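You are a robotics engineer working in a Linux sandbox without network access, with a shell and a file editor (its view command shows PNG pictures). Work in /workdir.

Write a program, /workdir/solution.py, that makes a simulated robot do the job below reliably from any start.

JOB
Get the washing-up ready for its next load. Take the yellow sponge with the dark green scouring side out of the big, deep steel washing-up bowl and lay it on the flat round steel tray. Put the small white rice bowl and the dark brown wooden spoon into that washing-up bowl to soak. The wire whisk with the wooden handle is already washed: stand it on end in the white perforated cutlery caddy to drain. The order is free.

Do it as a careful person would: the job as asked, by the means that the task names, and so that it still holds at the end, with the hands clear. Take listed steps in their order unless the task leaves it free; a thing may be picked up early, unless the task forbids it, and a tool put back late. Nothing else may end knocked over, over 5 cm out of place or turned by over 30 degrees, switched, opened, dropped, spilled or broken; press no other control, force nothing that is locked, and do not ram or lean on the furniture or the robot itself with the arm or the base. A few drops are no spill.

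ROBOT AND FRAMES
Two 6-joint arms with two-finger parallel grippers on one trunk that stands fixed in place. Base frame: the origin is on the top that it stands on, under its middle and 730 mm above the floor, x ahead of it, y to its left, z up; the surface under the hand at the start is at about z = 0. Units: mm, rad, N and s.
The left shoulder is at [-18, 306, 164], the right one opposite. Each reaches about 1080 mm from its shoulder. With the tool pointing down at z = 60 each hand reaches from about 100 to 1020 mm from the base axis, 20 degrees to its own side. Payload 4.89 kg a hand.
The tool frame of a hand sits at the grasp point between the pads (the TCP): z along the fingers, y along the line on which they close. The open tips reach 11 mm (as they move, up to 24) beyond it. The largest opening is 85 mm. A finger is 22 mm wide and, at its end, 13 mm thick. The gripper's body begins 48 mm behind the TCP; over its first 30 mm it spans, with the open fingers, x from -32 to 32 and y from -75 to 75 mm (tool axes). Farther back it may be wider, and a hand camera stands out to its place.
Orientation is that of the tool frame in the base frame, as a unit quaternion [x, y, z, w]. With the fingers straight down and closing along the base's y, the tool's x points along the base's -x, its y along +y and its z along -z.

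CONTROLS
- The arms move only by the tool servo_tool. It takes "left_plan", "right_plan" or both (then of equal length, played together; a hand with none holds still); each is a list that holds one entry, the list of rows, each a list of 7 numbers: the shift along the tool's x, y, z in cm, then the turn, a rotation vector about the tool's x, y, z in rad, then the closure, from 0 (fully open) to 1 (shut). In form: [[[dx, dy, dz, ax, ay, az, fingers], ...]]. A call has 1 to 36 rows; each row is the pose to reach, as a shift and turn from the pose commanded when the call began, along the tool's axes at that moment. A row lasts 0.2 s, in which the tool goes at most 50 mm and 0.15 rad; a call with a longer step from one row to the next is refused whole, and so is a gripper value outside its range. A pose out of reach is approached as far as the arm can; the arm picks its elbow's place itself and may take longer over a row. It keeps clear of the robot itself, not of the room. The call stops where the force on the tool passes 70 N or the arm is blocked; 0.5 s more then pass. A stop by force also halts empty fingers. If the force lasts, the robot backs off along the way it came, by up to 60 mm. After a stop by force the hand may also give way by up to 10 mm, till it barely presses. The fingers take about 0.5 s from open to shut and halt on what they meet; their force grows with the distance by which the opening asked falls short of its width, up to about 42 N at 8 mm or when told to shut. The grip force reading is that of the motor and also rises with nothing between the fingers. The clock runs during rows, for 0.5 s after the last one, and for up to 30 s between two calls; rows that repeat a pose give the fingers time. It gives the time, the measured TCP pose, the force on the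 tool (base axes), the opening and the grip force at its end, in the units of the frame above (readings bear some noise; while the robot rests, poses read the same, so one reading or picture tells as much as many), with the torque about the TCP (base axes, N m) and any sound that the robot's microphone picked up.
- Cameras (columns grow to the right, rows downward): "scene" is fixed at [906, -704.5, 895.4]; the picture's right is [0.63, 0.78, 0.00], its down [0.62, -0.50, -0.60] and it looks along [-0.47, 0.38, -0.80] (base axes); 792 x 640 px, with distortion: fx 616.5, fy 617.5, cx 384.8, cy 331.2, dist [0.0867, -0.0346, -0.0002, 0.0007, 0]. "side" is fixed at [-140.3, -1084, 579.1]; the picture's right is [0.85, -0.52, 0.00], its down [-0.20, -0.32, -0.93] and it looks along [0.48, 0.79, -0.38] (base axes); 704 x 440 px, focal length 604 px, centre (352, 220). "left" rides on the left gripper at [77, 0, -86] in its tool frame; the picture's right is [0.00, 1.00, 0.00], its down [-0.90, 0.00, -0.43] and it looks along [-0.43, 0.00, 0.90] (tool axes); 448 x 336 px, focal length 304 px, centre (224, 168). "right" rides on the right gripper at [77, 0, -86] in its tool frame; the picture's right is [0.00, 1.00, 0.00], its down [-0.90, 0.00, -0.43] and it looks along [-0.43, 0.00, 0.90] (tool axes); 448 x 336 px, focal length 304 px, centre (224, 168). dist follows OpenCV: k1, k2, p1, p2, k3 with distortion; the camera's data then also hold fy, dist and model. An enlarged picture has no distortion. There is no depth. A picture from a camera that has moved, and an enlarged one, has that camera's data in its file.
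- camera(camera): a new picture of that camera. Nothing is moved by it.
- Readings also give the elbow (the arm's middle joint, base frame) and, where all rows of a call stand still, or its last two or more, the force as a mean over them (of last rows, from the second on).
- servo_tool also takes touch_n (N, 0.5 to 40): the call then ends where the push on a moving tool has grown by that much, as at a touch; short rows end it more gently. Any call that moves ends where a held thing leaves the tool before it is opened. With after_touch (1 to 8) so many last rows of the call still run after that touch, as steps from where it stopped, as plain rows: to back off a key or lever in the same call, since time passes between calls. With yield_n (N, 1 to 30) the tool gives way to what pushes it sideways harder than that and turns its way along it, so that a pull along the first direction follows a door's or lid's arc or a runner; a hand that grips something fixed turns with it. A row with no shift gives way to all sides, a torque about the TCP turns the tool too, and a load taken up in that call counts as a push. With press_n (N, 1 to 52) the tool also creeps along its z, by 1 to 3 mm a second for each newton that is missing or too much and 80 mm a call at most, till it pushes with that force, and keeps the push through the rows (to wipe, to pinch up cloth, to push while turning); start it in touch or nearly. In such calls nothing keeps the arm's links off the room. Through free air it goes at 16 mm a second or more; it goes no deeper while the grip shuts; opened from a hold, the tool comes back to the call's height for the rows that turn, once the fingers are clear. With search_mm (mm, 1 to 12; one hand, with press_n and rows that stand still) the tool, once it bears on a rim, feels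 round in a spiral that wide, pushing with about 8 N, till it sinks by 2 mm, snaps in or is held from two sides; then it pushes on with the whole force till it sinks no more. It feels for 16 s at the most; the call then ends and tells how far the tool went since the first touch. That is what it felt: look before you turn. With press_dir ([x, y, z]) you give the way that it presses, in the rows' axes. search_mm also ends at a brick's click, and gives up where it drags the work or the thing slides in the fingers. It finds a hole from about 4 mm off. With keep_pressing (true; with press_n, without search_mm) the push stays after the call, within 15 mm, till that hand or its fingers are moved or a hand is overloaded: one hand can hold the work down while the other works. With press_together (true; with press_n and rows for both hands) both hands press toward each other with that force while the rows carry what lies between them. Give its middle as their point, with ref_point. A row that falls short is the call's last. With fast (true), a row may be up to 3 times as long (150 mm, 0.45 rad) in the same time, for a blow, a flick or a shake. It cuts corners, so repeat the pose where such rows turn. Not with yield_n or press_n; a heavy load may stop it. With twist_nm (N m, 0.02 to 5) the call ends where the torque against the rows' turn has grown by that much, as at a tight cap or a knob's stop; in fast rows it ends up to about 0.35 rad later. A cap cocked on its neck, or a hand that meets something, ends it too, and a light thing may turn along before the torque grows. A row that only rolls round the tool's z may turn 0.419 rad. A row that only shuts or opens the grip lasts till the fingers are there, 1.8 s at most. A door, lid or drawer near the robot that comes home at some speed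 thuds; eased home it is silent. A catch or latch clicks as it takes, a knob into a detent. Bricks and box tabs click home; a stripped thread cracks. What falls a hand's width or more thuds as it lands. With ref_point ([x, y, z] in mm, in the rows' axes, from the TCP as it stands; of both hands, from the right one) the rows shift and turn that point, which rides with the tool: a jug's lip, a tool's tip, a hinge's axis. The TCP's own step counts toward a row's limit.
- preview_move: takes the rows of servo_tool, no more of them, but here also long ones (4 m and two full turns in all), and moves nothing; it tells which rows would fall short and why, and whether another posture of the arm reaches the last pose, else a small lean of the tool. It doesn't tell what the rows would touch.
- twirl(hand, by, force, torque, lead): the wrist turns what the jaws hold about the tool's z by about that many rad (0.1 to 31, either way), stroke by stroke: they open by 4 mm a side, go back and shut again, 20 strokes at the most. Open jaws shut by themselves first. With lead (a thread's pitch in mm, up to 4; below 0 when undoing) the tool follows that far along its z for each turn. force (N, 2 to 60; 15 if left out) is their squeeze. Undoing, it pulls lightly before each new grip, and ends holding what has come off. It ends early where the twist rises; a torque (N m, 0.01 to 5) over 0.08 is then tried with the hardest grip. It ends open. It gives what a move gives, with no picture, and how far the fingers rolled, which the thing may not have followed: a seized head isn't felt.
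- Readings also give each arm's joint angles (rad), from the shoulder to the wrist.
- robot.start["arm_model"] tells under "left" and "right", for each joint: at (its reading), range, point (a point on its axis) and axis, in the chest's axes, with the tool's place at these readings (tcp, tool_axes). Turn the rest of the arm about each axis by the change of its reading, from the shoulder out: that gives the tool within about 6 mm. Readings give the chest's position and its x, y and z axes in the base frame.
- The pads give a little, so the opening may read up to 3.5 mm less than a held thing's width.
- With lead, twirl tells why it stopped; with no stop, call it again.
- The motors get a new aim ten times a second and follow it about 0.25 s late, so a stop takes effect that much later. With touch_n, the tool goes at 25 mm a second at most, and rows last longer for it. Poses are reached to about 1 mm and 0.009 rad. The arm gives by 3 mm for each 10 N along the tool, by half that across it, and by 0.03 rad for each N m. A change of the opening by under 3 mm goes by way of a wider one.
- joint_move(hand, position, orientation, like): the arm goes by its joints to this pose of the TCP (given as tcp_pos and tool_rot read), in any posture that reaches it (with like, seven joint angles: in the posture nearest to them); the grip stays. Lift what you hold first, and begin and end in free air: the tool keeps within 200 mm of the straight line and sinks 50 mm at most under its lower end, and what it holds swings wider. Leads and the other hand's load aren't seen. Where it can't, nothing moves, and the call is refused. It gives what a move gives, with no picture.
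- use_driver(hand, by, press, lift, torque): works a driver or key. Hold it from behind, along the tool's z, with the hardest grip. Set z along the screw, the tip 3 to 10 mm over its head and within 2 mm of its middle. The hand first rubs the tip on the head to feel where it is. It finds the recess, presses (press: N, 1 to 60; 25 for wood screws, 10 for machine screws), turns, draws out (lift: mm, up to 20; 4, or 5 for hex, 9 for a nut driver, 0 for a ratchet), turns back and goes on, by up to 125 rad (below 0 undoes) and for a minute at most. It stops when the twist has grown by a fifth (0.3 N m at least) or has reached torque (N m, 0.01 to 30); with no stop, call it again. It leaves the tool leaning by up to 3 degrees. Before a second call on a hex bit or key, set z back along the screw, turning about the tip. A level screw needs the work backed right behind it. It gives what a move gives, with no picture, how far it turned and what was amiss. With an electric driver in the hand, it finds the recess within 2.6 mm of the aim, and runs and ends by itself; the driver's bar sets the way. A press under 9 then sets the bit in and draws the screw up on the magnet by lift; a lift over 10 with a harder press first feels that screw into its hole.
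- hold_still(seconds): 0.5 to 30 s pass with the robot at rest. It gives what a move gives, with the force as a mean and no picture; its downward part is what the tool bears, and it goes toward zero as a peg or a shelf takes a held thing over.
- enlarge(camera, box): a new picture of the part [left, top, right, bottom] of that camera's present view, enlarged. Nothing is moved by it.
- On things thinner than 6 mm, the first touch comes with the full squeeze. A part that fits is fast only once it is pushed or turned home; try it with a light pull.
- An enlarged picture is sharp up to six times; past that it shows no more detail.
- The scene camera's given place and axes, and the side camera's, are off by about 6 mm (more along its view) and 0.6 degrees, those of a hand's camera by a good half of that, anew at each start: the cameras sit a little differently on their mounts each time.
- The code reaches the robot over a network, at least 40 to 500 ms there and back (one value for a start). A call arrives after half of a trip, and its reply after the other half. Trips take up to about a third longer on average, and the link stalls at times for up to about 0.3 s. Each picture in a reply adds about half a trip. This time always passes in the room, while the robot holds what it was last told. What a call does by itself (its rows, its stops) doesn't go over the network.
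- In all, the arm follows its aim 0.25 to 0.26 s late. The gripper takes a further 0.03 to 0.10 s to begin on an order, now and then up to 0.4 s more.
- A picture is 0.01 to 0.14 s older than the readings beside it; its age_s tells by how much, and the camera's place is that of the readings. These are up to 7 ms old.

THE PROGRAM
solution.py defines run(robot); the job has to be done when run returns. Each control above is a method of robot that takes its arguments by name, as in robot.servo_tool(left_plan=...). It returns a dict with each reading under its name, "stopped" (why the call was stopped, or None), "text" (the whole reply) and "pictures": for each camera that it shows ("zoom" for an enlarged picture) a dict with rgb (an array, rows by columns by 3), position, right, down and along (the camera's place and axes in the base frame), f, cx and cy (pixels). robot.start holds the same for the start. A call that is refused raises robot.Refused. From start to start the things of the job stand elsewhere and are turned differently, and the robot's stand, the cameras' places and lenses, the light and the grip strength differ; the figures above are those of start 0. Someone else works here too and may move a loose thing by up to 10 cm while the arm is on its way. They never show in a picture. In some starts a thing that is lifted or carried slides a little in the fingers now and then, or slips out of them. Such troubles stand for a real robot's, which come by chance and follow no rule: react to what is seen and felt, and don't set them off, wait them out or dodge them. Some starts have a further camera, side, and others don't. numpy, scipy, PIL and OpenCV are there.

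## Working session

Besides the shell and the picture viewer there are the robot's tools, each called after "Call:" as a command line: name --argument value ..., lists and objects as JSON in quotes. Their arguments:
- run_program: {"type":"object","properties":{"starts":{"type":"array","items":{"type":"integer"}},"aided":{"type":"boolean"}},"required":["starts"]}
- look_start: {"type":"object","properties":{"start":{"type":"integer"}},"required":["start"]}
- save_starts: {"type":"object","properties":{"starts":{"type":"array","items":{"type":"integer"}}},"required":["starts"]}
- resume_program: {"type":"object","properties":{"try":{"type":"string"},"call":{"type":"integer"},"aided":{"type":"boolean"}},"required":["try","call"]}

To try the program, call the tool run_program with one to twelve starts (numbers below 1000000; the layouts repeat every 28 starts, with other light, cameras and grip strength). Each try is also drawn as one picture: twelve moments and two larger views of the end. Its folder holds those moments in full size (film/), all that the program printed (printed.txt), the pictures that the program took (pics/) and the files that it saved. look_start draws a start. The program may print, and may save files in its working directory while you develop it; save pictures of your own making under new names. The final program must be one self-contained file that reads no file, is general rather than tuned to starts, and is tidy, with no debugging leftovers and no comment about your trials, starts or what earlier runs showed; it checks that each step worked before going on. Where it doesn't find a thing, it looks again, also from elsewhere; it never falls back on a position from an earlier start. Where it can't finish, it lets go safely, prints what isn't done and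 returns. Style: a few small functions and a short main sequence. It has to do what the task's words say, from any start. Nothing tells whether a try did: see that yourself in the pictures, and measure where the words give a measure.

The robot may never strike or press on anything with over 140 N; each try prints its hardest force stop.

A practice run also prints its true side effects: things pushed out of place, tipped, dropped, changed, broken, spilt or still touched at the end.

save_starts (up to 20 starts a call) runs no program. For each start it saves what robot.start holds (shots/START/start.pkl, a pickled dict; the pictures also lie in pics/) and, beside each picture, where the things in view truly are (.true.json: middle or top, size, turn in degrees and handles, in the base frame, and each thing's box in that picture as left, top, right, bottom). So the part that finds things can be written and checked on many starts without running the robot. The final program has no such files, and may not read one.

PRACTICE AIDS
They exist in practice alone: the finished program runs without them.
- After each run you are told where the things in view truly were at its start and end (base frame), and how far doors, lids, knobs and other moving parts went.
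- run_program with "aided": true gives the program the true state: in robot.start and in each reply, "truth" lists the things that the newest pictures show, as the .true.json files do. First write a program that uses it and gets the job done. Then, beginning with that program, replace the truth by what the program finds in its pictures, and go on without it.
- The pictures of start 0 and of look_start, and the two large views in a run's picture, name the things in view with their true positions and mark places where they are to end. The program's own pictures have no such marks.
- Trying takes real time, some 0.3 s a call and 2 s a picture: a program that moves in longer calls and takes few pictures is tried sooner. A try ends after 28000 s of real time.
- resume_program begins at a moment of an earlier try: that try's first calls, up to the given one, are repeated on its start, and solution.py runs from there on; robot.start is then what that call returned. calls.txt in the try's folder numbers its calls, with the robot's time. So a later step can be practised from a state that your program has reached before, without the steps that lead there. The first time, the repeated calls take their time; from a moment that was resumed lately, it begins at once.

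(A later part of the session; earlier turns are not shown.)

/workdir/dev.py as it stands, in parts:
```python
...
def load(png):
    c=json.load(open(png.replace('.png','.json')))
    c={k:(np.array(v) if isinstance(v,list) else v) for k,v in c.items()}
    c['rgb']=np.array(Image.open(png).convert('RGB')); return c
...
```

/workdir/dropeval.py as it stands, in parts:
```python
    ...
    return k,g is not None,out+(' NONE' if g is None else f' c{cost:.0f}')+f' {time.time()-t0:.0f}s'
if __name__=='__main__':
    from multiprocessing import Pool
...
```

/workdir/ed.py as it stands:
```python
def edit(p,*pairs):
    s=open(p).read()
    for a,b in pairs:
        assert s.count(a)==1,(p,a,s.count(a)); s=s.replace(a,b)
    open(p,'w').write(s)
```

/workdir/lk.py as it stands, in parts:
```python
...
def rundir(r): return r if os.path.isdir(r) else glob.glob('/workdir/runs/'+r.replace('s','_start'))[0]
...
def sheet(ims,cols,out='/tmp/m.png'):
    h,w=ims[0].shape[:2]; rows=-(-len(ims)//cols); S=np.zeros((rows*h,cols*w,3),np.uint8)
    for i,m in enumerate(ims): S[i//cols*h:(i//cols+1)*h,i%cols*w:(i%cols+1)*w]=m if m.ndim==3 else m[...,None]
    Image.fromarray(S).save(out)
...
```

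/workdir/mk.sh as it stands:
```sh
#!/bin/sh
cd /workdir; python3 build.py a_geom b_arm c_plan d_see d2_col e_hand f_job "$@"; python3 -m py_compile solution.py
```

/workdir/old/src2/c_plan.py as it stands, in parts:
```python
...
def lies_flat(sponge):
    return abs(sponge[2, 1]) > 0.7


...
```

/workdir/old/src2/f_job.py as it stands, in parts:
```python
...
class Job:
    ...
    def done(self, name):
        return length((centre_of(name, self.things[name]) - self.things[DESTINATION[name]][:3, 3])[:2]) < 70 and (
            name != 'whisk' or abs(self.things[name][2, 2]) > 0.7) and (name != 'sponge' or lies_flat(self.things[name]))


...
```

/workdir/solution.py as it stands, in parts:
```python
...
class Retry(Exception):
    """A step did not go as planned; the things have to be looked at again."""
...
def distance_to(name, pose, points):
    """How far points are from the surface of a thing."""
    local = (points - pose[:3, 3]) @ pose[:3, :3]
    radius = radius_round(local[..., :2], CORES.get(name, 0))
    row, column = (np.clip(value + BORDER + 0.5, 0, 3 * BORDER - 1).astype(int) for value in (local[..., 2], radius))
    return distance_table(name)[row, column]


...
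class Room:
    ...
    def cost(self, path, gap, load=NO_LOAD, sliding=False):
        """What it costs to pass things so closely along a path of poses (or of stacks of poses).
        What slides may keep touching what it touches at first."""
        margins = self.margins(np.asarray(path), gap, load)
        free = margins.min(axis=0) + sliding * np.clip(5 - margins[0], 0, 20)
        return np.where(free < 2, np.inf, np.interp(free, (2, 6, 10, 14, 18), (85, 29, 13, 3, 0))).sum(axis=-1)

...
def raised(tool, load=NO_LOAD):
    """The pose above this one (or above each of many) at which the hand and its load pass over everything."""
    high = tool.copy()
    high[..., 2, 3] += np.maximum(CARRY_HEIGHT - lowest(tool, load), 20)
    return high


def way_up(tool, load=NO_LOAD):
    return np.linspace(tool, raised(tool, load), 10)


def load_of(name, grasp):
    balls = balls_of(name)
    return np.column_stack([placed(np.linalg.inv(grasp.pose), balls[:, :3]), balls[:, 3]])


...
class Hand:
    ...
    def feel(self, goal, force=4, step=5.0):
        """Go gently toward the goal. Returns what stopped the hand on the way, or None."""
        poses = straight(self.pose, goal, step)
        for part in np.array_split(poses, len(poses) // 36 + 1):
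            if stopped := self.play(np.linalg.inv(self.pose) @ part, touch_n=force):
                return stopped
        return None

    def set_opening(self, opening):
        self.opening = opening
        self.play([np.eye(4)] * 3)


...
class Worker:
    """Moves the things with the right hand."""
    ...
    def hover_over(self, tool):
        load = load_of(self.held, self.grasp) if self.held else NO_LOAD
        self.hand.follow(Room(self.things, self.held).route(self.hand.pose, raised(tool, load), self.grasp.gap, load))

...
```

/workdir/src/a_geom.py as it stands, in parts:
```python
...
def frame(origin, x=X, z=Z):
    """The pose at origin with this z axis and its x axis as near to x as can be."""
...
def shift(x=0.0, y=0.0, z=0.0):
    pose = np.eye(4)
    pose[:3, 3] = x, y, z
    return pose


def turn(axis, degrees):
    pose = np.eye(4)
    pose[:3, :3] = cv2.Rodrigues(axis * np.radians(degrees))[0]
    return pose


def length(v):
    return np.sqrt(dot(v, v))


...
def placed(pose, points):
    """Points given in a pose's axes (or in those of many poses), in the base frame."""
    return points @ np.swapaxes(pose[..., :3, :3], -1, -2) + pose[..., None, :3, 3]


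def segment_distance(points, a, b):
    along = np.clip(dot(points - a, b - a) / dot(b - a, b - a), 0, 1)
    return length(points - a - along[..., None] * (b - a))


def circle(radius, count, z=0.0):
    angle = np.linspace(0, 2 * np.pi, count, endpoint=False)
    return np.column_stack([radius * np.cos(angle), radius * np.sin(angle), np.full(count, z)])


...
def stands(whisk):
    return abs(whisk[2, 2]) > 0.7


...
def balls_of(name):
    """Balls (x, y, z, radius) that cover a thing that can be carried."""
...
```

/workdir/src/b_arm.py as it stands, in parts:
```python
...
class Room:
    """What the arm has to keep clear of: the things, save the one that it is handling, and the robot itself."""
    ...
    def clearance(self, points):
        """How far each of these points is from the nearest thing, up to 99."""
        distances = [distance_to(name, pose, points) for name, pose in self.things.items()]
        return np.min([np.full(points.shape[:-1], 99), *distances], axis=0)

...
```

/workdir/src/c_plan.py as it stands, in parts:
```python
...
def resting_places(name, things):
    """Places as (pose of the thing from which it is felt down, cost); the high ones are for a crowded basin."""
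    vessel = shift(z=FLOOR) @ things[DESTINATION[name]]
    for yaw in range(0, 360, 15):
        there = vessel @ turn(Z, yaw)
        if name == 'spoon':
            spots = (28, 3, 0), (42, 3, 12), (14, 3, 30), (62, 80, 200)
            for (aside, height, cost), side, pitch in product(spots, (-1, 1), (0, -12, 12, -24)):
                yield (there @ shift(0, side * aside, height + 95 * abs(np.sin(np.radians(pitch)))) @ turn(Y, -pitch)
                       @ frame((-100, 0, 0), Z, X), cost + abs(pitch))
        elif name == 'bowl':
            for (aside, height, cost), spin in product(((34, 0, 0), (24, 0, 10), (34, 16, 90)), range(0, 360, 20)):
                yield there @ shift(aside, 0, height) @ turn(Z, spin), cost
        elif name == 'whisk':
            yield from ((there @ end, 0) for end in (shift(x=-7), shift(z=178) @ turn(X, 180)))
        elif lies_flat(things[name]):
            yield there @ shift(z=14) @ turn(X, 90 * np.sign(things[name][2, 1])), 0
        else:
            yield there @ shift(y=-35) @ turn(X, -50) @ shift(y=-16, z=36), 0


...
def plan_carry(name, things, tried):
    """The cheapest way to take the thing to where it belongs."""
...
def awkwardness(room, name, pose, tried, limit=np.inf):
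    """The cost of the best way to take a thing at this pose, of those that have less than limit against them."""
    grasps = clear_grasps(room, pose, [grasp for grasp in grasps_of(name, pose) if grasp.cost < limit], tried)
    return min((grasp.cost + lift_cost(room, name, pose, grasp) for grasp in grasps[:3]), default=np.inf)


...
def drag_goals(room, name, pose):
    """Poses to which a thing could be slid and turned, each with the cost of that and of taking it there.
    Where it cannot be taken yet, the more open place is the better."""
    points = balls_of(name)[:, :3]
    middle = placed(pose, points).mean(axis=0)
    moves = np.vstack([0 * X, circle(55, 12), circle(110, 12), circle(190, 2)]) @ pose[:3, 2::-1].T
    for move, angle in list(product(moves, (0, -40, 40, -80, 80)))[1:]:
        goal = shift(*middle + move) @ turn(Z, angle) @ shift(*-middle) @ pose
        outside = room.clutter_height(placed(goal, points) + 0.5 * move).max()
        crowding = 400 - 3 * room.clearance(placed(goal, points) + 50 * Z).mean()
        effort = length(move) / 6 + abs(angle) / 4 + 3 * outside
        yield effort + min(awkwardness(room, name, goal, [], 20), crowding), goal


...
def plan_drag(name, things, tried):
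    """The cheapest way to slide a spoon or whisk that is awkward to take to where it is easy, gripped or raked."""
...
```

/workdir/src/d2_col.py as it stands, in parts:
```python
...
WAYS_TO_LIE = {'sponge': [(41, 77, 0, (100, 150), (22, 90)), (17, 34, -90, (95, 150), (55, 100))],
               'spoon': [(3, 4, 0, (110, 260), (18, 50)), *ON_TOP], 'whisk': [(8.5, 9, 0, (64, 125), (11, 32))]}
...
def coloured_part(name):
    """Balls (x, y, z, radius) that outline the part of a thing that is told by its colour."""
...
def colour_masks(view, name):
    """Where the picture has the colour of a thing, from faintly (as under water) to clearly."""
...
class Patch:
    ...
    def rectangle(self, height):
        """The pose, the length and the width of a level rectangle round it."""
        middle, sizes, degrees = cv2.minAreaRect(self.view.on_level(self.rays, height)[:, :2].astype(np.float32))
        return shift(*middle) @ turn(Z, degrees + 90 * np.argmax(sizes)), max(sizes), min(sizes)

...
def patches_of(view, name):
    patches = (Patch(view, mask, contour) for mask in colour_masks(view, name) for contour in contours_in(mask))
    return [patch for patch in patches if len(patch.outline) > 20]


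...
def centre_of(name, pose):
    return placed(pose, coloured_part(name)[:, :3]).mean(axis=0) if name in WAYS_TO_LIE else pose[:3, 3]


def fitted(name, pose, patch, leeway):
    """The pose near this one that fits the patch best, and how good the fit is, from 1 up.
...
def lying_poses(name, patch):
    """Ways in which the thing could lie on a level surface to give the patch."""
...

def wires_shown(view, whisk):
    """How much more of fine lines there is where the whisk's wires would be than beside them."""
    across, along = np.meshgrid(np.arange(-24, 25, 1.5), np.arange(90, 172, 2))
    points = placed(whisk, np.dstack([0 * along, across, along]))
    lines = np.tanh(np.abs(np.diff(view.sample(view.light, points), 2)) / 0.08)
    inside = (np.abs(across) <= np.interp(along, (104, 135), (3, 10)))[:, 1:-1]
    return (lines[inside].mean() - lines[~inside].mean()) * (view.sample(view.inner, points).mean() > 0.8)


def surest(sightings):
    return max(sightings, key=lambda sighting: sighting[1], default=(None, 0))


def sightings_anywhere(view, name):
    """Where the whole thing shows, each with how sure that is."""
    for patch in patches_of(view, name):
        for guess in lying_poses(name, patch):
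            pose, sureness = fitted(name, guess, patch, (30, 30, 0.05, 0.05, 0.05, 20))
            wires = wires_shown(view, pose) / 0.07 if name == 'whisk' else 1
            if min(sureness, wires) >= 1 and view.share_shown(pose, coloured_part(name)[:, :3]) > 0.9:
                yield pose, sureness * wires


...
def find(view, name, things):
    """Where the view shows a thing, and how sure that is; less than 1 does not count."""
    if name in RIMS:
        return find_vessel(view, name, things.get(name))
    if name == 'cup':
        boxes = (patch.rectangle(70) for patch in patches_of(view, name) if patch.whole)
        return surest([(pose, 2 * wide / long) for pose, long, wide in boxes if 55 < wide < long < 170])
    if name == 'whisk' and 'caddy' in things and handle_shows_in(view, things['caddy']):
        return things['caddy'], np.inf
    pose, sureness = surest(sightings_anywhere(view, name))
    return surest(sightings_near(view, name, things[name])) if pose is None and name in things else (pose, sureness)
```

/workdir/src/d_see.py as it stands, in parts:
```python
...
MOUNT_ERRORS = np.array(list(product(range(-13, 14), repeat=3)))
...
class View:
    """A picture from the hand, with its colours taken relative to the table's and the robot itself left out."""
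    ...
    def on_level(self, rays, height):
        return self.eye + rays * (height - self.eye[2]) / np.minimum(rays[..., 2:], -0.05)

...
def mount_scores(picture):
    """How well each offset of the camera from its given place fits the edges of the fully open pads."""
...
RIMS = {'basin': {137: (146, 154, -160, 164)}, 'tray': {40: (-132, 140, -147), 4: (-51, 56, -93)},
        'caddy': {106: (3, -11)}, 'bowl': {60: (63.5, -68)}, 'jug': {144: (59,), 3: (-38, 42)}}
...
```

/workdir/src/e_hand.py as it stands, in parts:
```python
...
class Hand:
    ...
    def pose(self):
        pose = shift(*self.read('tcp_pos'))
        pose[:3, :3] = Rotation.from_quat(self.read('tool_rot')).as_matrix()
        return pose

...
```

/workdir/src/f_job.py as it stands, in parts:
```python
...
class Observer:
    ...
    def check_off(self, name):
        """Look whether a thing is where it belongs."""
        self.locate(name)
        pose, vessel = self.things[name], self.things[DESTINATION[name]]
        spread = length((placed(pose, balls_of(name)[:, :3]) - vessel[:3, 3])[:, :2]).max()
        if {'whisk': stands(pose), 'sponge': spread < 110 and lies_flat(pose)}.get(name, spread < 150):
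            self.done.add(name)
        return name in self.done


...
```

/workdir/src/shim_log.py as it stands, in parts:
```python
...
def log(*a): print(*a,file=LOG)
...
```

View /tmp/m.jpg

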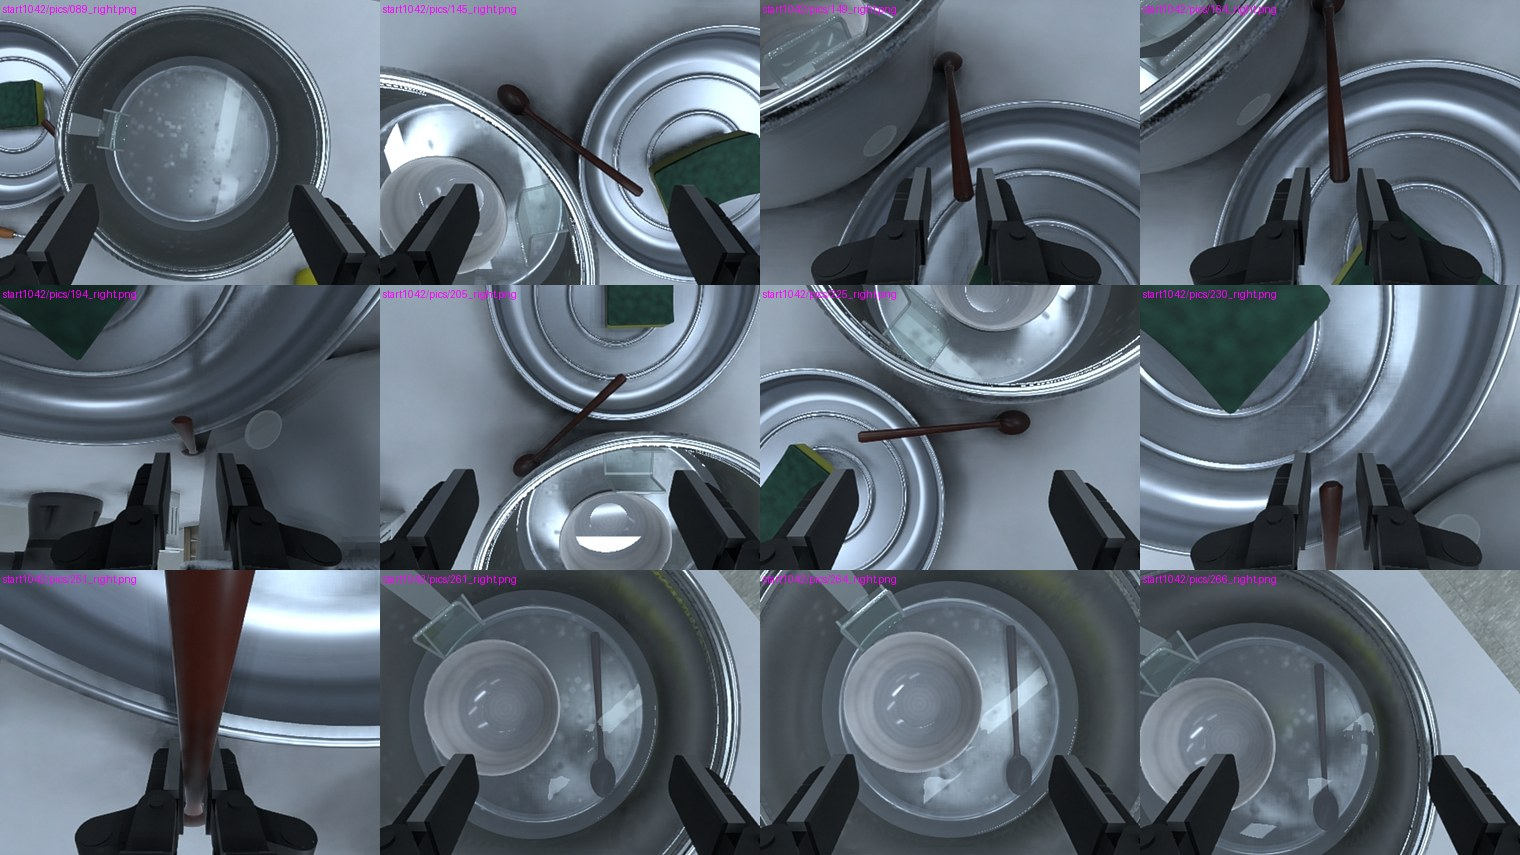

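```bash
cd /workdir && export OMP_NUM_THREADS=1 OPENBLAS_NUM_THREADS=1 && cat > off.py <<'EOF'
"""Offline views of a run built without shim_log: mount from the survey pictures, gap guessed."""
from lk import *
def pics(run): return sorted(glob.glob(rundir(run)+'/pics/*_right.png'))
_m={}
def mount(run):
    if run not in _m: _m[run]=MOUNT_ERRORS[sum(mount_scores(load(f)) for f in pics(run)[:8]).argmax()]
    return _m[run]
def view(run,n,gap=85):
    pic=load(rundir(run)+'/pics/%03d_right.png'%n); return pic,View(pic,mount(run),gap)
def ends(T): return placed(T,np.array([0*Z,200*Z])).round().tolist()
EOF
cat > t1.py <<'EOF'
from off import *
run='049s1042'; ims=[]
for n in (91,145,160,175,190,205,222,225,242,261,264,266,268,270):
    pic,v=view(run,n); T,s=surest(sightings_anywhere(v,'spoon'))
    print(n,v.eye.round(),None if T is None else ends(T),round(s,2))
    if n>=261 and n<=266:
        mm=np.dstack([sum(colour_masks(v,'spoon'))*50]*3).astype(np.uint8); mm[~v.open]=(0,0,80); ims+=[pic['rgb'],mm]
sheet(ims[0::2]+ims[1::2],3)
EOF
python3 t1.py
```

```text
91 [ 496. -311.  310.] [[607.0, -285.0, 3.0], [460.0, -420.0, 3.0]] 1.02
145 [ 471. -342.  309.] [[603.0, -281.0, 30.0], [457.0, -418.0, 30.0]] 1.43
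160 [ 474. -358.  330.] None 0
175 [ 471. -339.  333.] [[603.0, -282.0, 30.0], [456.0, -418.0, 30.0]] 1.64
190 [ 470. -336.  335.] [[597.0, -291.0, 30.0], [450.0, -427.0, 30.0]] 1.42
205 [ 526. -294.  336.] [[596.0, -296.0, 3.0], [449.0, -431.0, 3.0]] 1.17
222 [ 553. -453.  431.] None 0
225 [ 521. -363.  314.] [[595.0, -288.0, 3.0], [455.0, -431.0, 3.0]] 1.36
242 [ 449. -281.  313.] [[516.0, -209.0, 3.0], [380.0, -355.0, 3.0]] 1.27
261 [ 642. -553.  318.] None 0
264 [ 605. -527.  310.] None 0
266 [ 699. -551.  316.] None 0
268 [ 655. -451.  312.] None 0
270 [ 610. -604.  318.] None 0
```

View /tmp/m.png

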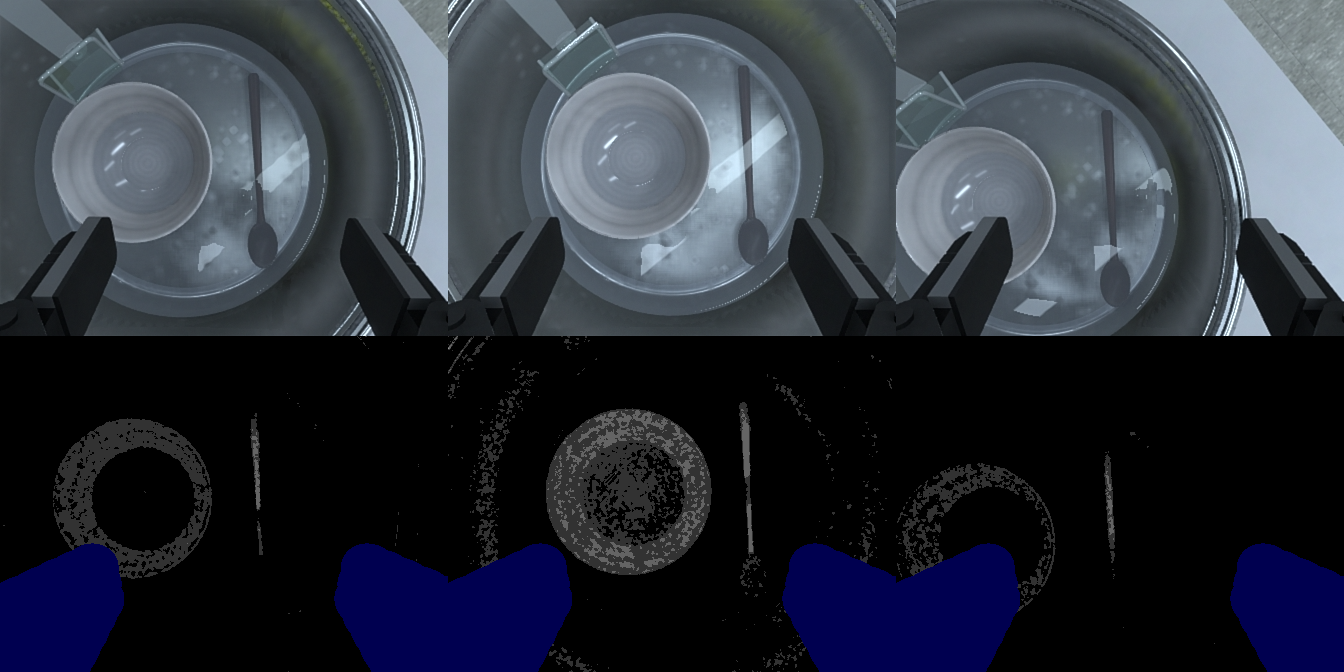

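```bash
cd /workdir && export OMP_NUM_THREADS=1 OPENBLAS_NUM_THREADS=1 && cat > t2.py <<'EOF'
from off import *
def hyps(v):
    out=[]
    for patch in patches_of(v,'spoon'):
        level,long,wide=patch.rectangle(4)
        if not(120<long<290 and 8<wide<60): continue
        for flip in (0,180):
            for z,slope in [(3,0),(30,0),(45,0),(60,0)]+[(3+100*np.sin(np.radians(abs(s))),s) for s in (-12,-18,-24,-30,12,18,24,30)]:
                level=patch.rectangle(z)[0]
                g=level@turn(Z,flip)@shift(z=z)@turn(Y,slope)@frame(-coloured_part('spoon')[:,2].mean()*X,Z,X)
                T,s=fitted('spoon',g,patch,(30,30,.05,.05,.05,20))
                out.append((s,round(z),slope,T))
    return sorted(out,key=lambda o:-o[0])
if __name__=='__main__':
  for run,ns in (('049s1042',(53,70,91,145,160,175,190,205,225,242)),):
    for n in ns:
        pic,v=view(run,n); H=hyps(v); best={}
        for s,z,sl,T in H: best.setdefault((z,sl),(s,T))
        print(n,v.eye.round(),' '.join('%d/%d:%.2f'%(*k,b[0]) for k,b in list(best.items())[:5]),'| flat %.2f'%best.get((3,0),[0])[0],ends(H[0][3]) if H else None)
EOF
time python3 t2.py
```

```text
53 [ 300. -228.  316.] 3/0:5.35 24/12:4.10 34/18:3.19 53/30:2.73 24/-12:2.59 | flat 5.35 [[301.0, -128.0, 3.0], [300.0, -328.0, 3.0]]
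70 [ 298. -226.  311.] 3/0:10.88 24/-12:3.52 24/12:2.41 34/-18:2.17 30/0:2.04 | flat 10.88 [[343.0, -86.0, 3.0], [341.0, -286.0, 3.0]]
91 [ 496. -311.  310.] 53/30:2.44 44/24:2.33 34/18:2.15 24/12:1.91 30/0:1.20 | flat 1.02 [[575.0, -291.0, 101.0], [460.0, -420.0, 1.0]]
145 [ 471. -342.  309.] 34/18:2.53 44/24:2.45 24/12:2.27 53/30:2.27 30/0:1.43 | flat 0.71 [[590.0, -286.0, 64.0], [458.0, -423.0, 2.0]]
160 [ 474. -358.  330.] 34/18:1.07 53/30:1.06 44/24:1.06 24/12:1.05 45/0:0.92 | flat 0.52 [[590.0, -288.0, 64.0], [456.0, -423.0, 2.0]]
175 [ 471. -339.  333.] 24/12:2.66 34/18:2.58 44/24:2.54 53/30:2.36 30/0:1.64 | flat 0.92 [[596.0, -285.0, 44.0], [457.0, -423.0, 2.0]]
190 [ 470. -336.  335.] 53/30:2.38 44/24:2.32 34/18:2.30 24/12:2.20 30/0:1.42 | flat 1.09 [[568.0, -301.0, 101.0], [452.0, -430.0, 1.0]]
205 [ 526. -294.  336.] 44/24:1.95 34/18:1.58 53/30:1.37 24/12:1.33 3/0:1.17 | flat 1.17 [[579.0, -297.0, 83.0], [452.0, -428.0, 2.0]]
225 [ 521. -363.  314.] 53/30:4.27 44/24:3.74 34/18:3.18 24/12:3.13 53/-30:1.55 | flat 1.36 [[577.0, -307.0, 101.0], [455.0, -430.0, 1.0]]
242 [ 449. -281.  313.] 53/30:5.90 44/24:4.64 34/18:4.32 24/12:4.25 30/0:1.50 | flat 1.27 [[499.0, -227.0, 101.0], [381.0, -354.0, 1.0]]
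real	0m31.196s
user	0m29.283s
sys	0m1.899s
```

```bash
cd /workdir && export OMP_NUM_THREADS=1 OPENBLAS_NUM_THREADS=1 && python3 - <<'EOF'
from ed import edit
edit('src/d2_col.py',
('''def wires_shown(view, whisk):''',
'''def propped_poses(patch, room):
    """Ways in which the spoon could lie with one end down and the rest across another thing to give the patch."""
    level, long, _ = patch.rectangle(4)
    rays = placed(level, np.outer((-0.5, 0.5), long * X)) - patch.view.eye
    for order, lifted in product((1, -1), np.eye(2)):
        ends = [patch.view.on_level(rays[::order], 4 + height * lifted[:, None]) for height in range(8, 130, 4)]
        poses = np.array([frame(handle, Z, head - handle) for handle, head in ends])
        clear = room.clearance(placed(poses, balls_of('spoon')[:, :3])).min(axis=1) > 4
        for k in np.flatnonzero(clear[1:] & ~clear[:-1]):
            if abs(length(ends[k][1] - ends[k][0]) - 200) < 12:
                yield poses[k]


def wires_shown(view, whisk):'''),
('''def sightings_anywhere(view, name):
    """Where the whole thing shows, each with how sure that is."""
    for patch in patches_of(view, name):
        for guess in lying_poses(name, patch):
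''','''def sightings_anywhere(view, name, room):
    """Where the whole thing shows, each with how sure that is."""
    for patch in patches_of(view, name):
        for guess in [*lying_poses(name, patch), *(propped_poses(patch, room) if name == 'spoon' else [])]:
'''),
('''surest(sightings_anywhere(view, name))''','''surest(sightings_anywhere(view, name, Room(things, name)))'''))
EOF
cat >> off.py <<'EOF'
def survey(run):
    P=pics(run)[1:8]; V=[View(load(f),mount(run),85) for f in P]; things={}
    for names in ([*RIMS,'cup'],WAYS_TO_LIE):
        for name in names:
            T,s=surest([find(v,name,things) for v in V])
            if s>=1: things[name]=T
    return things
def slope(T): return round(float(np.degrees(np.arcsin(T[2,2]))))
EOF
cat > t3.py <<'EOF'
from off import *
run='049s1042'; things=survey(run); print({k:v[:3,3].round().tolist() for k,v in things.items()})
pic,v=view(run,89); things['sponge']=find(view(run,48)[1],'sponge',things)[0]
for n in (53,70,91,145,160,175,190,205,222,225,242):
    pic,v=view(run,n)
    if n>=222: things['basin']=find(view(run,222)[1],'basin',things)[0]
    t=time.time(); S=sorted(sightings_anywhere(v,'spoon',Room(things,'spoon')),key=lambda s:-s[1])
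    print(n,'%.1fs'%(time.time()-t),[(ends(T),slope(T),round(s,2)) for T,s in S[:2]])
    if n in (91,145,205) and S:
        th={**things,'spoon':S[0][0]}; t=time.time()
        a=awkwardness(Room(th,'spoon'),'spoon',th['spoon'],[]); p=plan_carry('spoon',th,[]); d=plan_drag('spoon',th,[])
        print('   awk %.0f carry %.0f drag %.0f'%(a,p.cost,d.cost),None if p.grasp is None else p.grasp.pose[:3,3].round(),'%.0fs'%(time.time()-t))
EOF
python3 t3.py
```

```text
{'basin': [596.0, -508.0, 0.0], 'tray': [588.0, -202.0, 0.0], 'caddy': [250.0, -520.0, 0.0], 'bowl': [136.0, -212.0, 0.0], 'jug': [496.0, 108.0, 0.0], 'cup': [395.0, -763.0, 0.0], 'sponge': [647.0, -517.0, 41.0], 'spoon': [304.0, -131.0, 3.0], 'whisk': [393.0, -158.0, 9.0]}
53 0.2s [([[301.0, -128.0, 3.0], [300.0, -328.0, 3.0]], 0, np.float64(5.35)), ([[301.0, -129.0, 3.0], [300.0, -329.0, 3.0]], 0, np.float64(2.28))]
70 0.2s [([[343.0, -86.0, 3.0], [341.0, -286.0, 3.0]], 0, np.float64(10.86)), ([[343.0, -86.0, 3.0], [342.0, -286.0, 3.0]], 0, np.float64(4.84))]
91 0.5s [([[587.0, -287.0, 72.0], [457.0, -421.0, 2.0]], -21, np.float64(2.25)), ([[587.0, -286.0, 72.0], [458.0, -422.0, 2.0]], -21, np.float64(1.82))]
   awk inf carry inf drag 177 None 32s
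145 0.5s [([[588.0, -287.0, 68.0], [457.0, -424.0, 2.0]], -19, np.float64(2.47)), ([[589.0, -287.0, 68.0], [457.0, -423.0, 2.0]], -19, np.float64(2.34))]
   awk inf carry inf drag 136 None 29s
160 0.5s [([[588.0, -289.0, 68.0], [456.0, -424.0, 2.0]], -19, np.float64(1.07)), ([[588.0, -289.0, 72.0], [456.0, -423.0, 3.0]], -20, np.float64(1.07))]
175 0.5s [([[589.0, -287.0, 68.0], [457.0, -423.0, 2.0]], -19, np.float64(2.59)), ([[589.0, -288.0, 68.0], [456.0, -422.0, 2.0]], -19, np.float64(2.18))]
190 0.5s [([[583.0, -296.0, 64.0], [450.0, -432.0, 2.0]], -18, np.float64(2.28)), ([[583.0, -296.0, 64.0], [451.0, -432.0, 2.0]], -18, np.float64(2.14))]
205 0.4s [([[584.0, -295.0, 64.0], [450.0, -430.0, 2.0]], -18, np.float64(1.56)), ([[584.0, -295.0, 64.0], [450.0, -431.0, 2.0]], -18, np.float64(1.49))]
   awk inf carry inf drag 164 None 27s
222 0.1s []
225 0.4s [([[587.0, -296.0, 60.0], [453.0, -432.0, 2.0]], -17, np.float64(3.16)), ([[587.0, -297.0, 60.0], [453.0, -433.0, 2.0]], -17, np.float64(2.95))]
242 0.7s [([[500.0, -226.0, 100.0], [381.0, -354.0, 2.0]], -29, np.float64(5.43)), ([[498.0, -229.0, 108.0], [382.0, -353.0, 3.0]], -32, np.float64(5.32))]
```

```bash
cd /workdir && export OMP_NUM_THREADS=1 OPENBLAS_NUM_THREADS=1 && python3 - <<'EOF'
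from ed import edit
edit('src/d2_col.py',
("placed(poses, balls_of('spoon')[:, :3])).min(axis=1) > 4","placed(poses, balls_of('spoon')[1:-1, :3])).min(axis=1) > 4"))
edit('src/c_plan.py',
("circle(190, 2)]) @ pose[:3, 2::-1].T\n","circle(190, 2)]) @ pose[:3, 2::-1].T * (1, 1, 0)\n"),
('''                yield (there @ shift(0, side * aside, height + 95 * abs(np.sin(np.radians(pitch)))) @ turn(Y, -pitch)
                       @ frame((-100, 0, 0), Z, X), cost + abs(pitch))
''','''                middle = there @ shift(0, side * aside, height + 95 * abs(np.sin(np.radians(pitch))))
                over_bowl = np.interp(length((middle - things.get('bowl', np.eye(4)))[:2, 3]), (60, 95), (300, 0))
                yield middle @ turn(Y, -pitch) @ frame((-100, 0, 0), Z, X), cost + abs(pitch) + over_bowl
'''))
edit('src/f_job.py',
('''        """Look whether a thing is where it belongs."""
''','''        """Look whether a thing is where it belongs; what is to soak has to lie low in the basin."""
'''),
('''        if {'whisk': stands(pose), 'sponge': spread < 110 and lies_flat(pose)}.get(name, spread < 150):
''','''        soaks = spread < 150 and centre_of(name, pose)[2] < 55
        if {'whisk': stands(pose), 'sponge': spread < 110 and lies_flat(pose)}.get(name, soaks):
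'''))
EOF
cat src/shim_log.py src/shim_drop2.py; cat ll.sh sm.sh why.sh
cat > t4.py <<'EOF'
from off import *
run='049s1040'; things=survey(run); P=pics(run); ns=[int(f[-13:-10]) for f in P]; print(ns)
for n in ns[-7:]:
    pic,v=view(run,n); T,s=find(v,'spoon',things); B,b=find(v,'bowl',things)
    print(n,v.eye.round(),None if T is None else (ends(T),slope(T)),round(s,2),B[:2,3],round(b,2))
EOF
python3 t4.py
```

```text
import json,time as _time
LOG=open('log.txt','w',buffering=1); RECORD=open('looks.jsonl','w',buffering=1)
def log(*a): print(*a,file=LOG)
_play=Hand.play
def _logged(self,steps,**k):
    r=_play(self,steps,**k); log('  ',self.state['time'],len(steps),k or '',self.read('tcp_pos'),'F',self.read('contact_force'),'gap',self.read('finger_gap'),self.read('gripper_force'),(r or '')[:90],[l for l in self.state['text'].split('\n') if 'sound' in l or 'heard' in l] or ''); return r
Hand.play=_logged
def brief(name,p): return f"{centre_of(name,p).round().astype(int).tolist()} yaw {np.degrees(np.arctan2(*p[1::-1,2 if name in HALF_THICKNESS else 0])):.0f}"
_find=find; PIC=[0]
def find(view,name,things):
    p,s=_find(view,name,things)
    if s>=1 or name in WANT: log(f'      see {name} {s:.1f}',brief(name,p) if p is not None else '')
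    return p,s
WANT=set()
_snap=Observer.snap
def snap(self):
    p=_snap(self); PIC[0]+=1; log(f'    PIC {PIC[0]}',np.round(p['position']),'mount',MOUNT_ERRORS[self.mount_votes.argmax()])
    print(json.dumps(dict(gap=self.hand.read('finger_gap'),mount=MOUNT_ERRORS[self.mount_votes.argmax()].tolist(),things={k:v.round(3).tolist() for k,v in self.things.items()})),file=RECORD)
    return p
Observer.snap=snap
def _wrap(cls,fn):
    f=getattr(cls,fn)
    def g(self,*a,**k):
        log('==',fn,*[x for x in a if isinstance(x,(str,int))])
        if fn in('locate','confirm'): WANT.clear(); WANT.add(a[0])
        try: return f(self,*a,**k)
        except Retry as e: log('!! RETRY in',fn,e); raise
    setattr(cls,fn,g)
for _f in ('locate','confirm'): _wrap(Observer,_f)
for _f in ('advance','take','put','drag','recover','make_room'): _wrap(Worker,_f)
def _plan(f):
    def g(name,things,tried):
        t=_time.process_time(); p=f(name,things,tried)
        log('  PLAN',f.__name__,name,f'{p.cost:.0f}',p.grasp and (p.grasp.pose[:3,3].round().tolist(),p.grasp.gap,'skew',round(np.degrees(np.arcsin(p.grasp.twist[2,1]))),round(float(p.grasp.cost)),'tilt',round(np.degrees(np.arccos(-(things[name]@p.grasp.pose)[2,2]))),p.end[:3,3].round().tolist()),f'{_time.process_time()-t:.1f}s'); return p
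    return g
plan_carry=_plan(plan_carry); plan_drag=_plan(plan_drag)

DROPPED=Counter(); _put0=Worker.put
def _put(self,place):
    if DROPPED[self.held]>={'spoon':3,'whisk':2}.get(self.held,0): return _put0(self,place)
    DROPPED[self.held]+=1; load=load_of(self.held,self.grasp)
    way=Room(self.things,self.held).route(self.hand.pose,raised(place,load),self.grasp.gap,load)
    share=np.random.default_rng(int(abs(place[0,3])*1000)+DROPPED[self.held]).uniform(0.05,0.55)
    self.hand.follow(way[:int(len(way)*share)+1]); log('** DROP',self.held,round(share,2),self.hand.read('tcp_pos'))
    self.hand.set_opening(self.grasp.gap+10)
    raise Retry('test drop')
Worker.put=_put
#!/bin/bash
sed -e "s/; the commanded pose.*//" -e "s/the force on the tool changed by.*/TOUCH/" -e "s/ (right hand)//" -e "s/\.0\b//g" -e "s/'touch_n': //" -e "s/  */ /g" $1/log.txt | cut -c1-${2:-200}
#!/bin/bash
# compact summary of runs: plans, retries, failed looks
for d in /workdir/runs/$1*; do echo "-- $(basename $d): pics $(grep -c 'PIC' $d/log.txt)"; ./ll.sh $d 400 | awk '/PLAN/{printf "%s:%s=%s ", substr($2,6),$3,$4} /^== locate/{n=$3;k=0} /PIC/{k++} /^== (advance|take|drag)/{ if(k>1 && n!="") printf "[%s looks %d] ",n,k; n=""} /RETRY in advance/{sub(/.*advance /,""); printf "!(%s) ",substr($0,1,45); n=""} /sound|heard/{printf "SOUND "} END{if(k>1&&n!="") printf "[%s looks %d] ",n,k; print ""}'; done
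#!/bin/bash
# for each retry: the sightings before and after
for d in /workdir/runs/$1*; do ./ll.sh $d 200 | awk -v d=$(basename $d) '/^== advance/{n=$3} $1=="see" && $2==n {last2=last; last=$0; if(w){print "     after:",$0; w=0}} /gap/{g=$0} /RETRY in advance/{print d, $0; print "     before:",last2,"|",last; print "     ",g; w=1}' | cut -c1-170; done
[0, 4, 6, 9, 11, 14, 16, 19, 22, 24, 30, 48, 51, 54, 58, 68, 71, 75, 78, 82, 96, 98, 101, 104, 110, 118, 120, 124, 135, 137, 141, 146, 157, 160, 162, 165, 174, 176, 180, 185, 196]
162 [ 215. -339.  319.] ([[232.0, -433.0, 3.0], [196.0, -236.0, 3.0]], 0) 10.07 [ 298. -470.] 0.45
165 [ 210. -303.  191.] ([[231.0, -433.0, 3.0], [194.0, -236.0, 3.0]], 0) 6.46 [ 280. -286.] 0.32
174 [ 599. -456.  447.] None 0 [ 580. -456.] 1.43
176 [ 215. -337.  320.] ([[178.0, -358.0, 3.0], [141.0, -161.0, 3.0]], 0) 10.77 [ 306. -484.] 0.52
180 [ 132. -138.  126.] ([[178.0, -365.0, 3.0], [142.0, -168.0, 3.0]], 0) 2.68 [ 242. -230.] 0.32
185 [ 134. -145.   72.] ([[176.0, -362.0, 3.0], [140.0, -165.0, 3.0]], 0) 2.89 [ 206. -172.] 0.19
196 [ 477. -411.  316.] ([[523.0, -529.0, 75.0], [543.0, -330.0, 75.0]], 0) 5.99 [ 580. -460.] 1.74
```

```bash
cd /workdir && export OMP_NUM_THREADS=1 OPENBLAS_NUM_THREADS=1 && cat > t5.py <<'EOF'
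from off import *
run='049s1040'; things=survey(run)
things['spoon']=find(view(run,176)[1],'spoon',things)[0]; things['whisk']=things['caddy']; things.pop('sponge')
B=things['basin'][:3,3]; print(B)
for off in (0,10,20,28):
  for ang in (0,60,120,180,240,300):
    things['bowl']=shift(*B+off*np.array([np.cos(np.radians(ang)),np.sin(np.radians(ang)),0]))
    p=plan_carry('spoon',things,[]); T=p.end@np.linalg.inv(p.grasp.pose); e=placed(T,np.array([0*Z,200*Z]))
    print(off,ang,'cost %.0f'%p.cost,'z',e[:,2].round(),'line-bowl %.0f'%segment_distance(things['bowl'][:2,3],*e[:,:2]))
    if off==0: break
EOF
python3 t5.py
```

```text
[ 594. -454.    0.]
0 0 cost 551 z [ 82. 124.] line-bowl 62
10 0 cost 466 z [ 82. 124.] line-bowl 72
10 60 cost 472 z [ 82. 124.] line-bowl 72
10 120 cost 471 z [ 82. 124.] line-bowl 72
10 180 cost 470 z [ 82. 124.] line-bowl 72
10 240 cost 470 z [ 82. 124.] line-bowl 72
10 300 cost 468 z [ 82. 124.] line-bowl 72
20 0 cost 380 z [ 82. 124.] line-bowl 82
20 60 cost 387 z [ 82. 124.] line-bowl 82
20 120 cost 386 z [ 82. 124.] line-bowl 82
20 180 cost 384 z [ 82. 124.] line-bowl 82
20 240 cost 385 z [ 82. 124.] line-bowl 82
20 300 cost 382 z [ 82. 124.] line-bowl 82
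28 0 cost 311 z [ 82. 124.] line-bowl 90
28 60 cost 318 z [ 82. 124.] line-bowl 90
28 120 cost 317 z [ 82. 124.] line-bowl 90
28 180 cost 316 z [ 82. 124.] line-bowl 90
28 240 cost 316 z [ 82. 124.] line-bowl 90
28 300 cost 313 z [ 82. 124.] line-bowl 90
```

```bash
cd /workdir && export OMP_NUM_THREADS=1 OPENBLAS_NUM_THREADS=1 && cat > src/shim_prop.py <<'EOF'

DESTINATION = {'sponge': 'tray', 'bowl': 'basin', 'spoon': 'basin', 'whisk': 'caddy'}
DROPPED=Counter(); _put0=Worker.put; _adv0=Worker.advance
def _adv(self,name,last_resort):
    if name=='whisk': self.observer.done.add(name); return
    return _adv0(self,name,last_resort)
Worker.advance=_adv
def _put(self,place):
    if self.held!='spoon' or DROPPED['spoon']>=3: return _put0(self,place)
    DROPPED['spoon']+=1; load=load_of(self.held,self.grasp); room=Room(self.things,'spoon')
    rng=np.random.default_rng(int(abs(self.hand.pose[0,3])*1000)+DROPPED['spoon']); lying=frame((-100,0,0),Z,X)
    for _ in range(500):
        if DROPPED['spoon']<3:
            a=rng.uniform(170,250); pose=self.things['tray']@turn(Z,a)@shift(rng.uniform(140,200),0,0)@turn(Z,rng.uniform(-50,50)+rng.choice([0,180]))@lying
            if distance_to('basin',self.things['basin'],placed(shift(z=135)@pose,balls_of('spoon')[:,:3])).min()<15 or length(placed(pose,balls_of('spoon')[:,:3])-self.things['basin'][:3,3]).min()<165: continue
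            tool=raised(pose@self.grasp.pose,load)
        else:
            pose=shift(*self.things['bowl'][:2,3],80)@turn(Z,rng.uniform(0,360))@shift(y=rng.uniform(-45,45))@lying; tool=pose@self.grasp.pose
        if room.cost(way_up(tool,load),self.grasp.gap,load)<60: break
    else: return _put0(self,place)
    self.hover_over(tool); self.hand.feel(tool); log('** DROP',DROPPED['spoon'],centre_of('spoon',pose).round())
    self.hand.set_opening(self.grasp.gap+10)
    raise Retry('test drop')
Worker.put=_put
EOF
sed -i "s|^def brief.*|def brief(name,p): return f\"{centre_of(name,p).round().astype(int).tolist()} yaw {np.degrees(np.arctan2(*p[1::-1,2 if name in HALF_THICKNESS else 0])):.0f}\"+(f\" slope {np.degrees(np.arcsin(p[2,2])):.0f}\" if name=='spoon' else '')|" src/shim_log.py
./mk.sh shim_log shim_prop && tail -3 solution.py
```

```text
    self.hand.set_opening(self.grasp.gap+10)
    raise Retry('test drop')
Worker.put=_put
```

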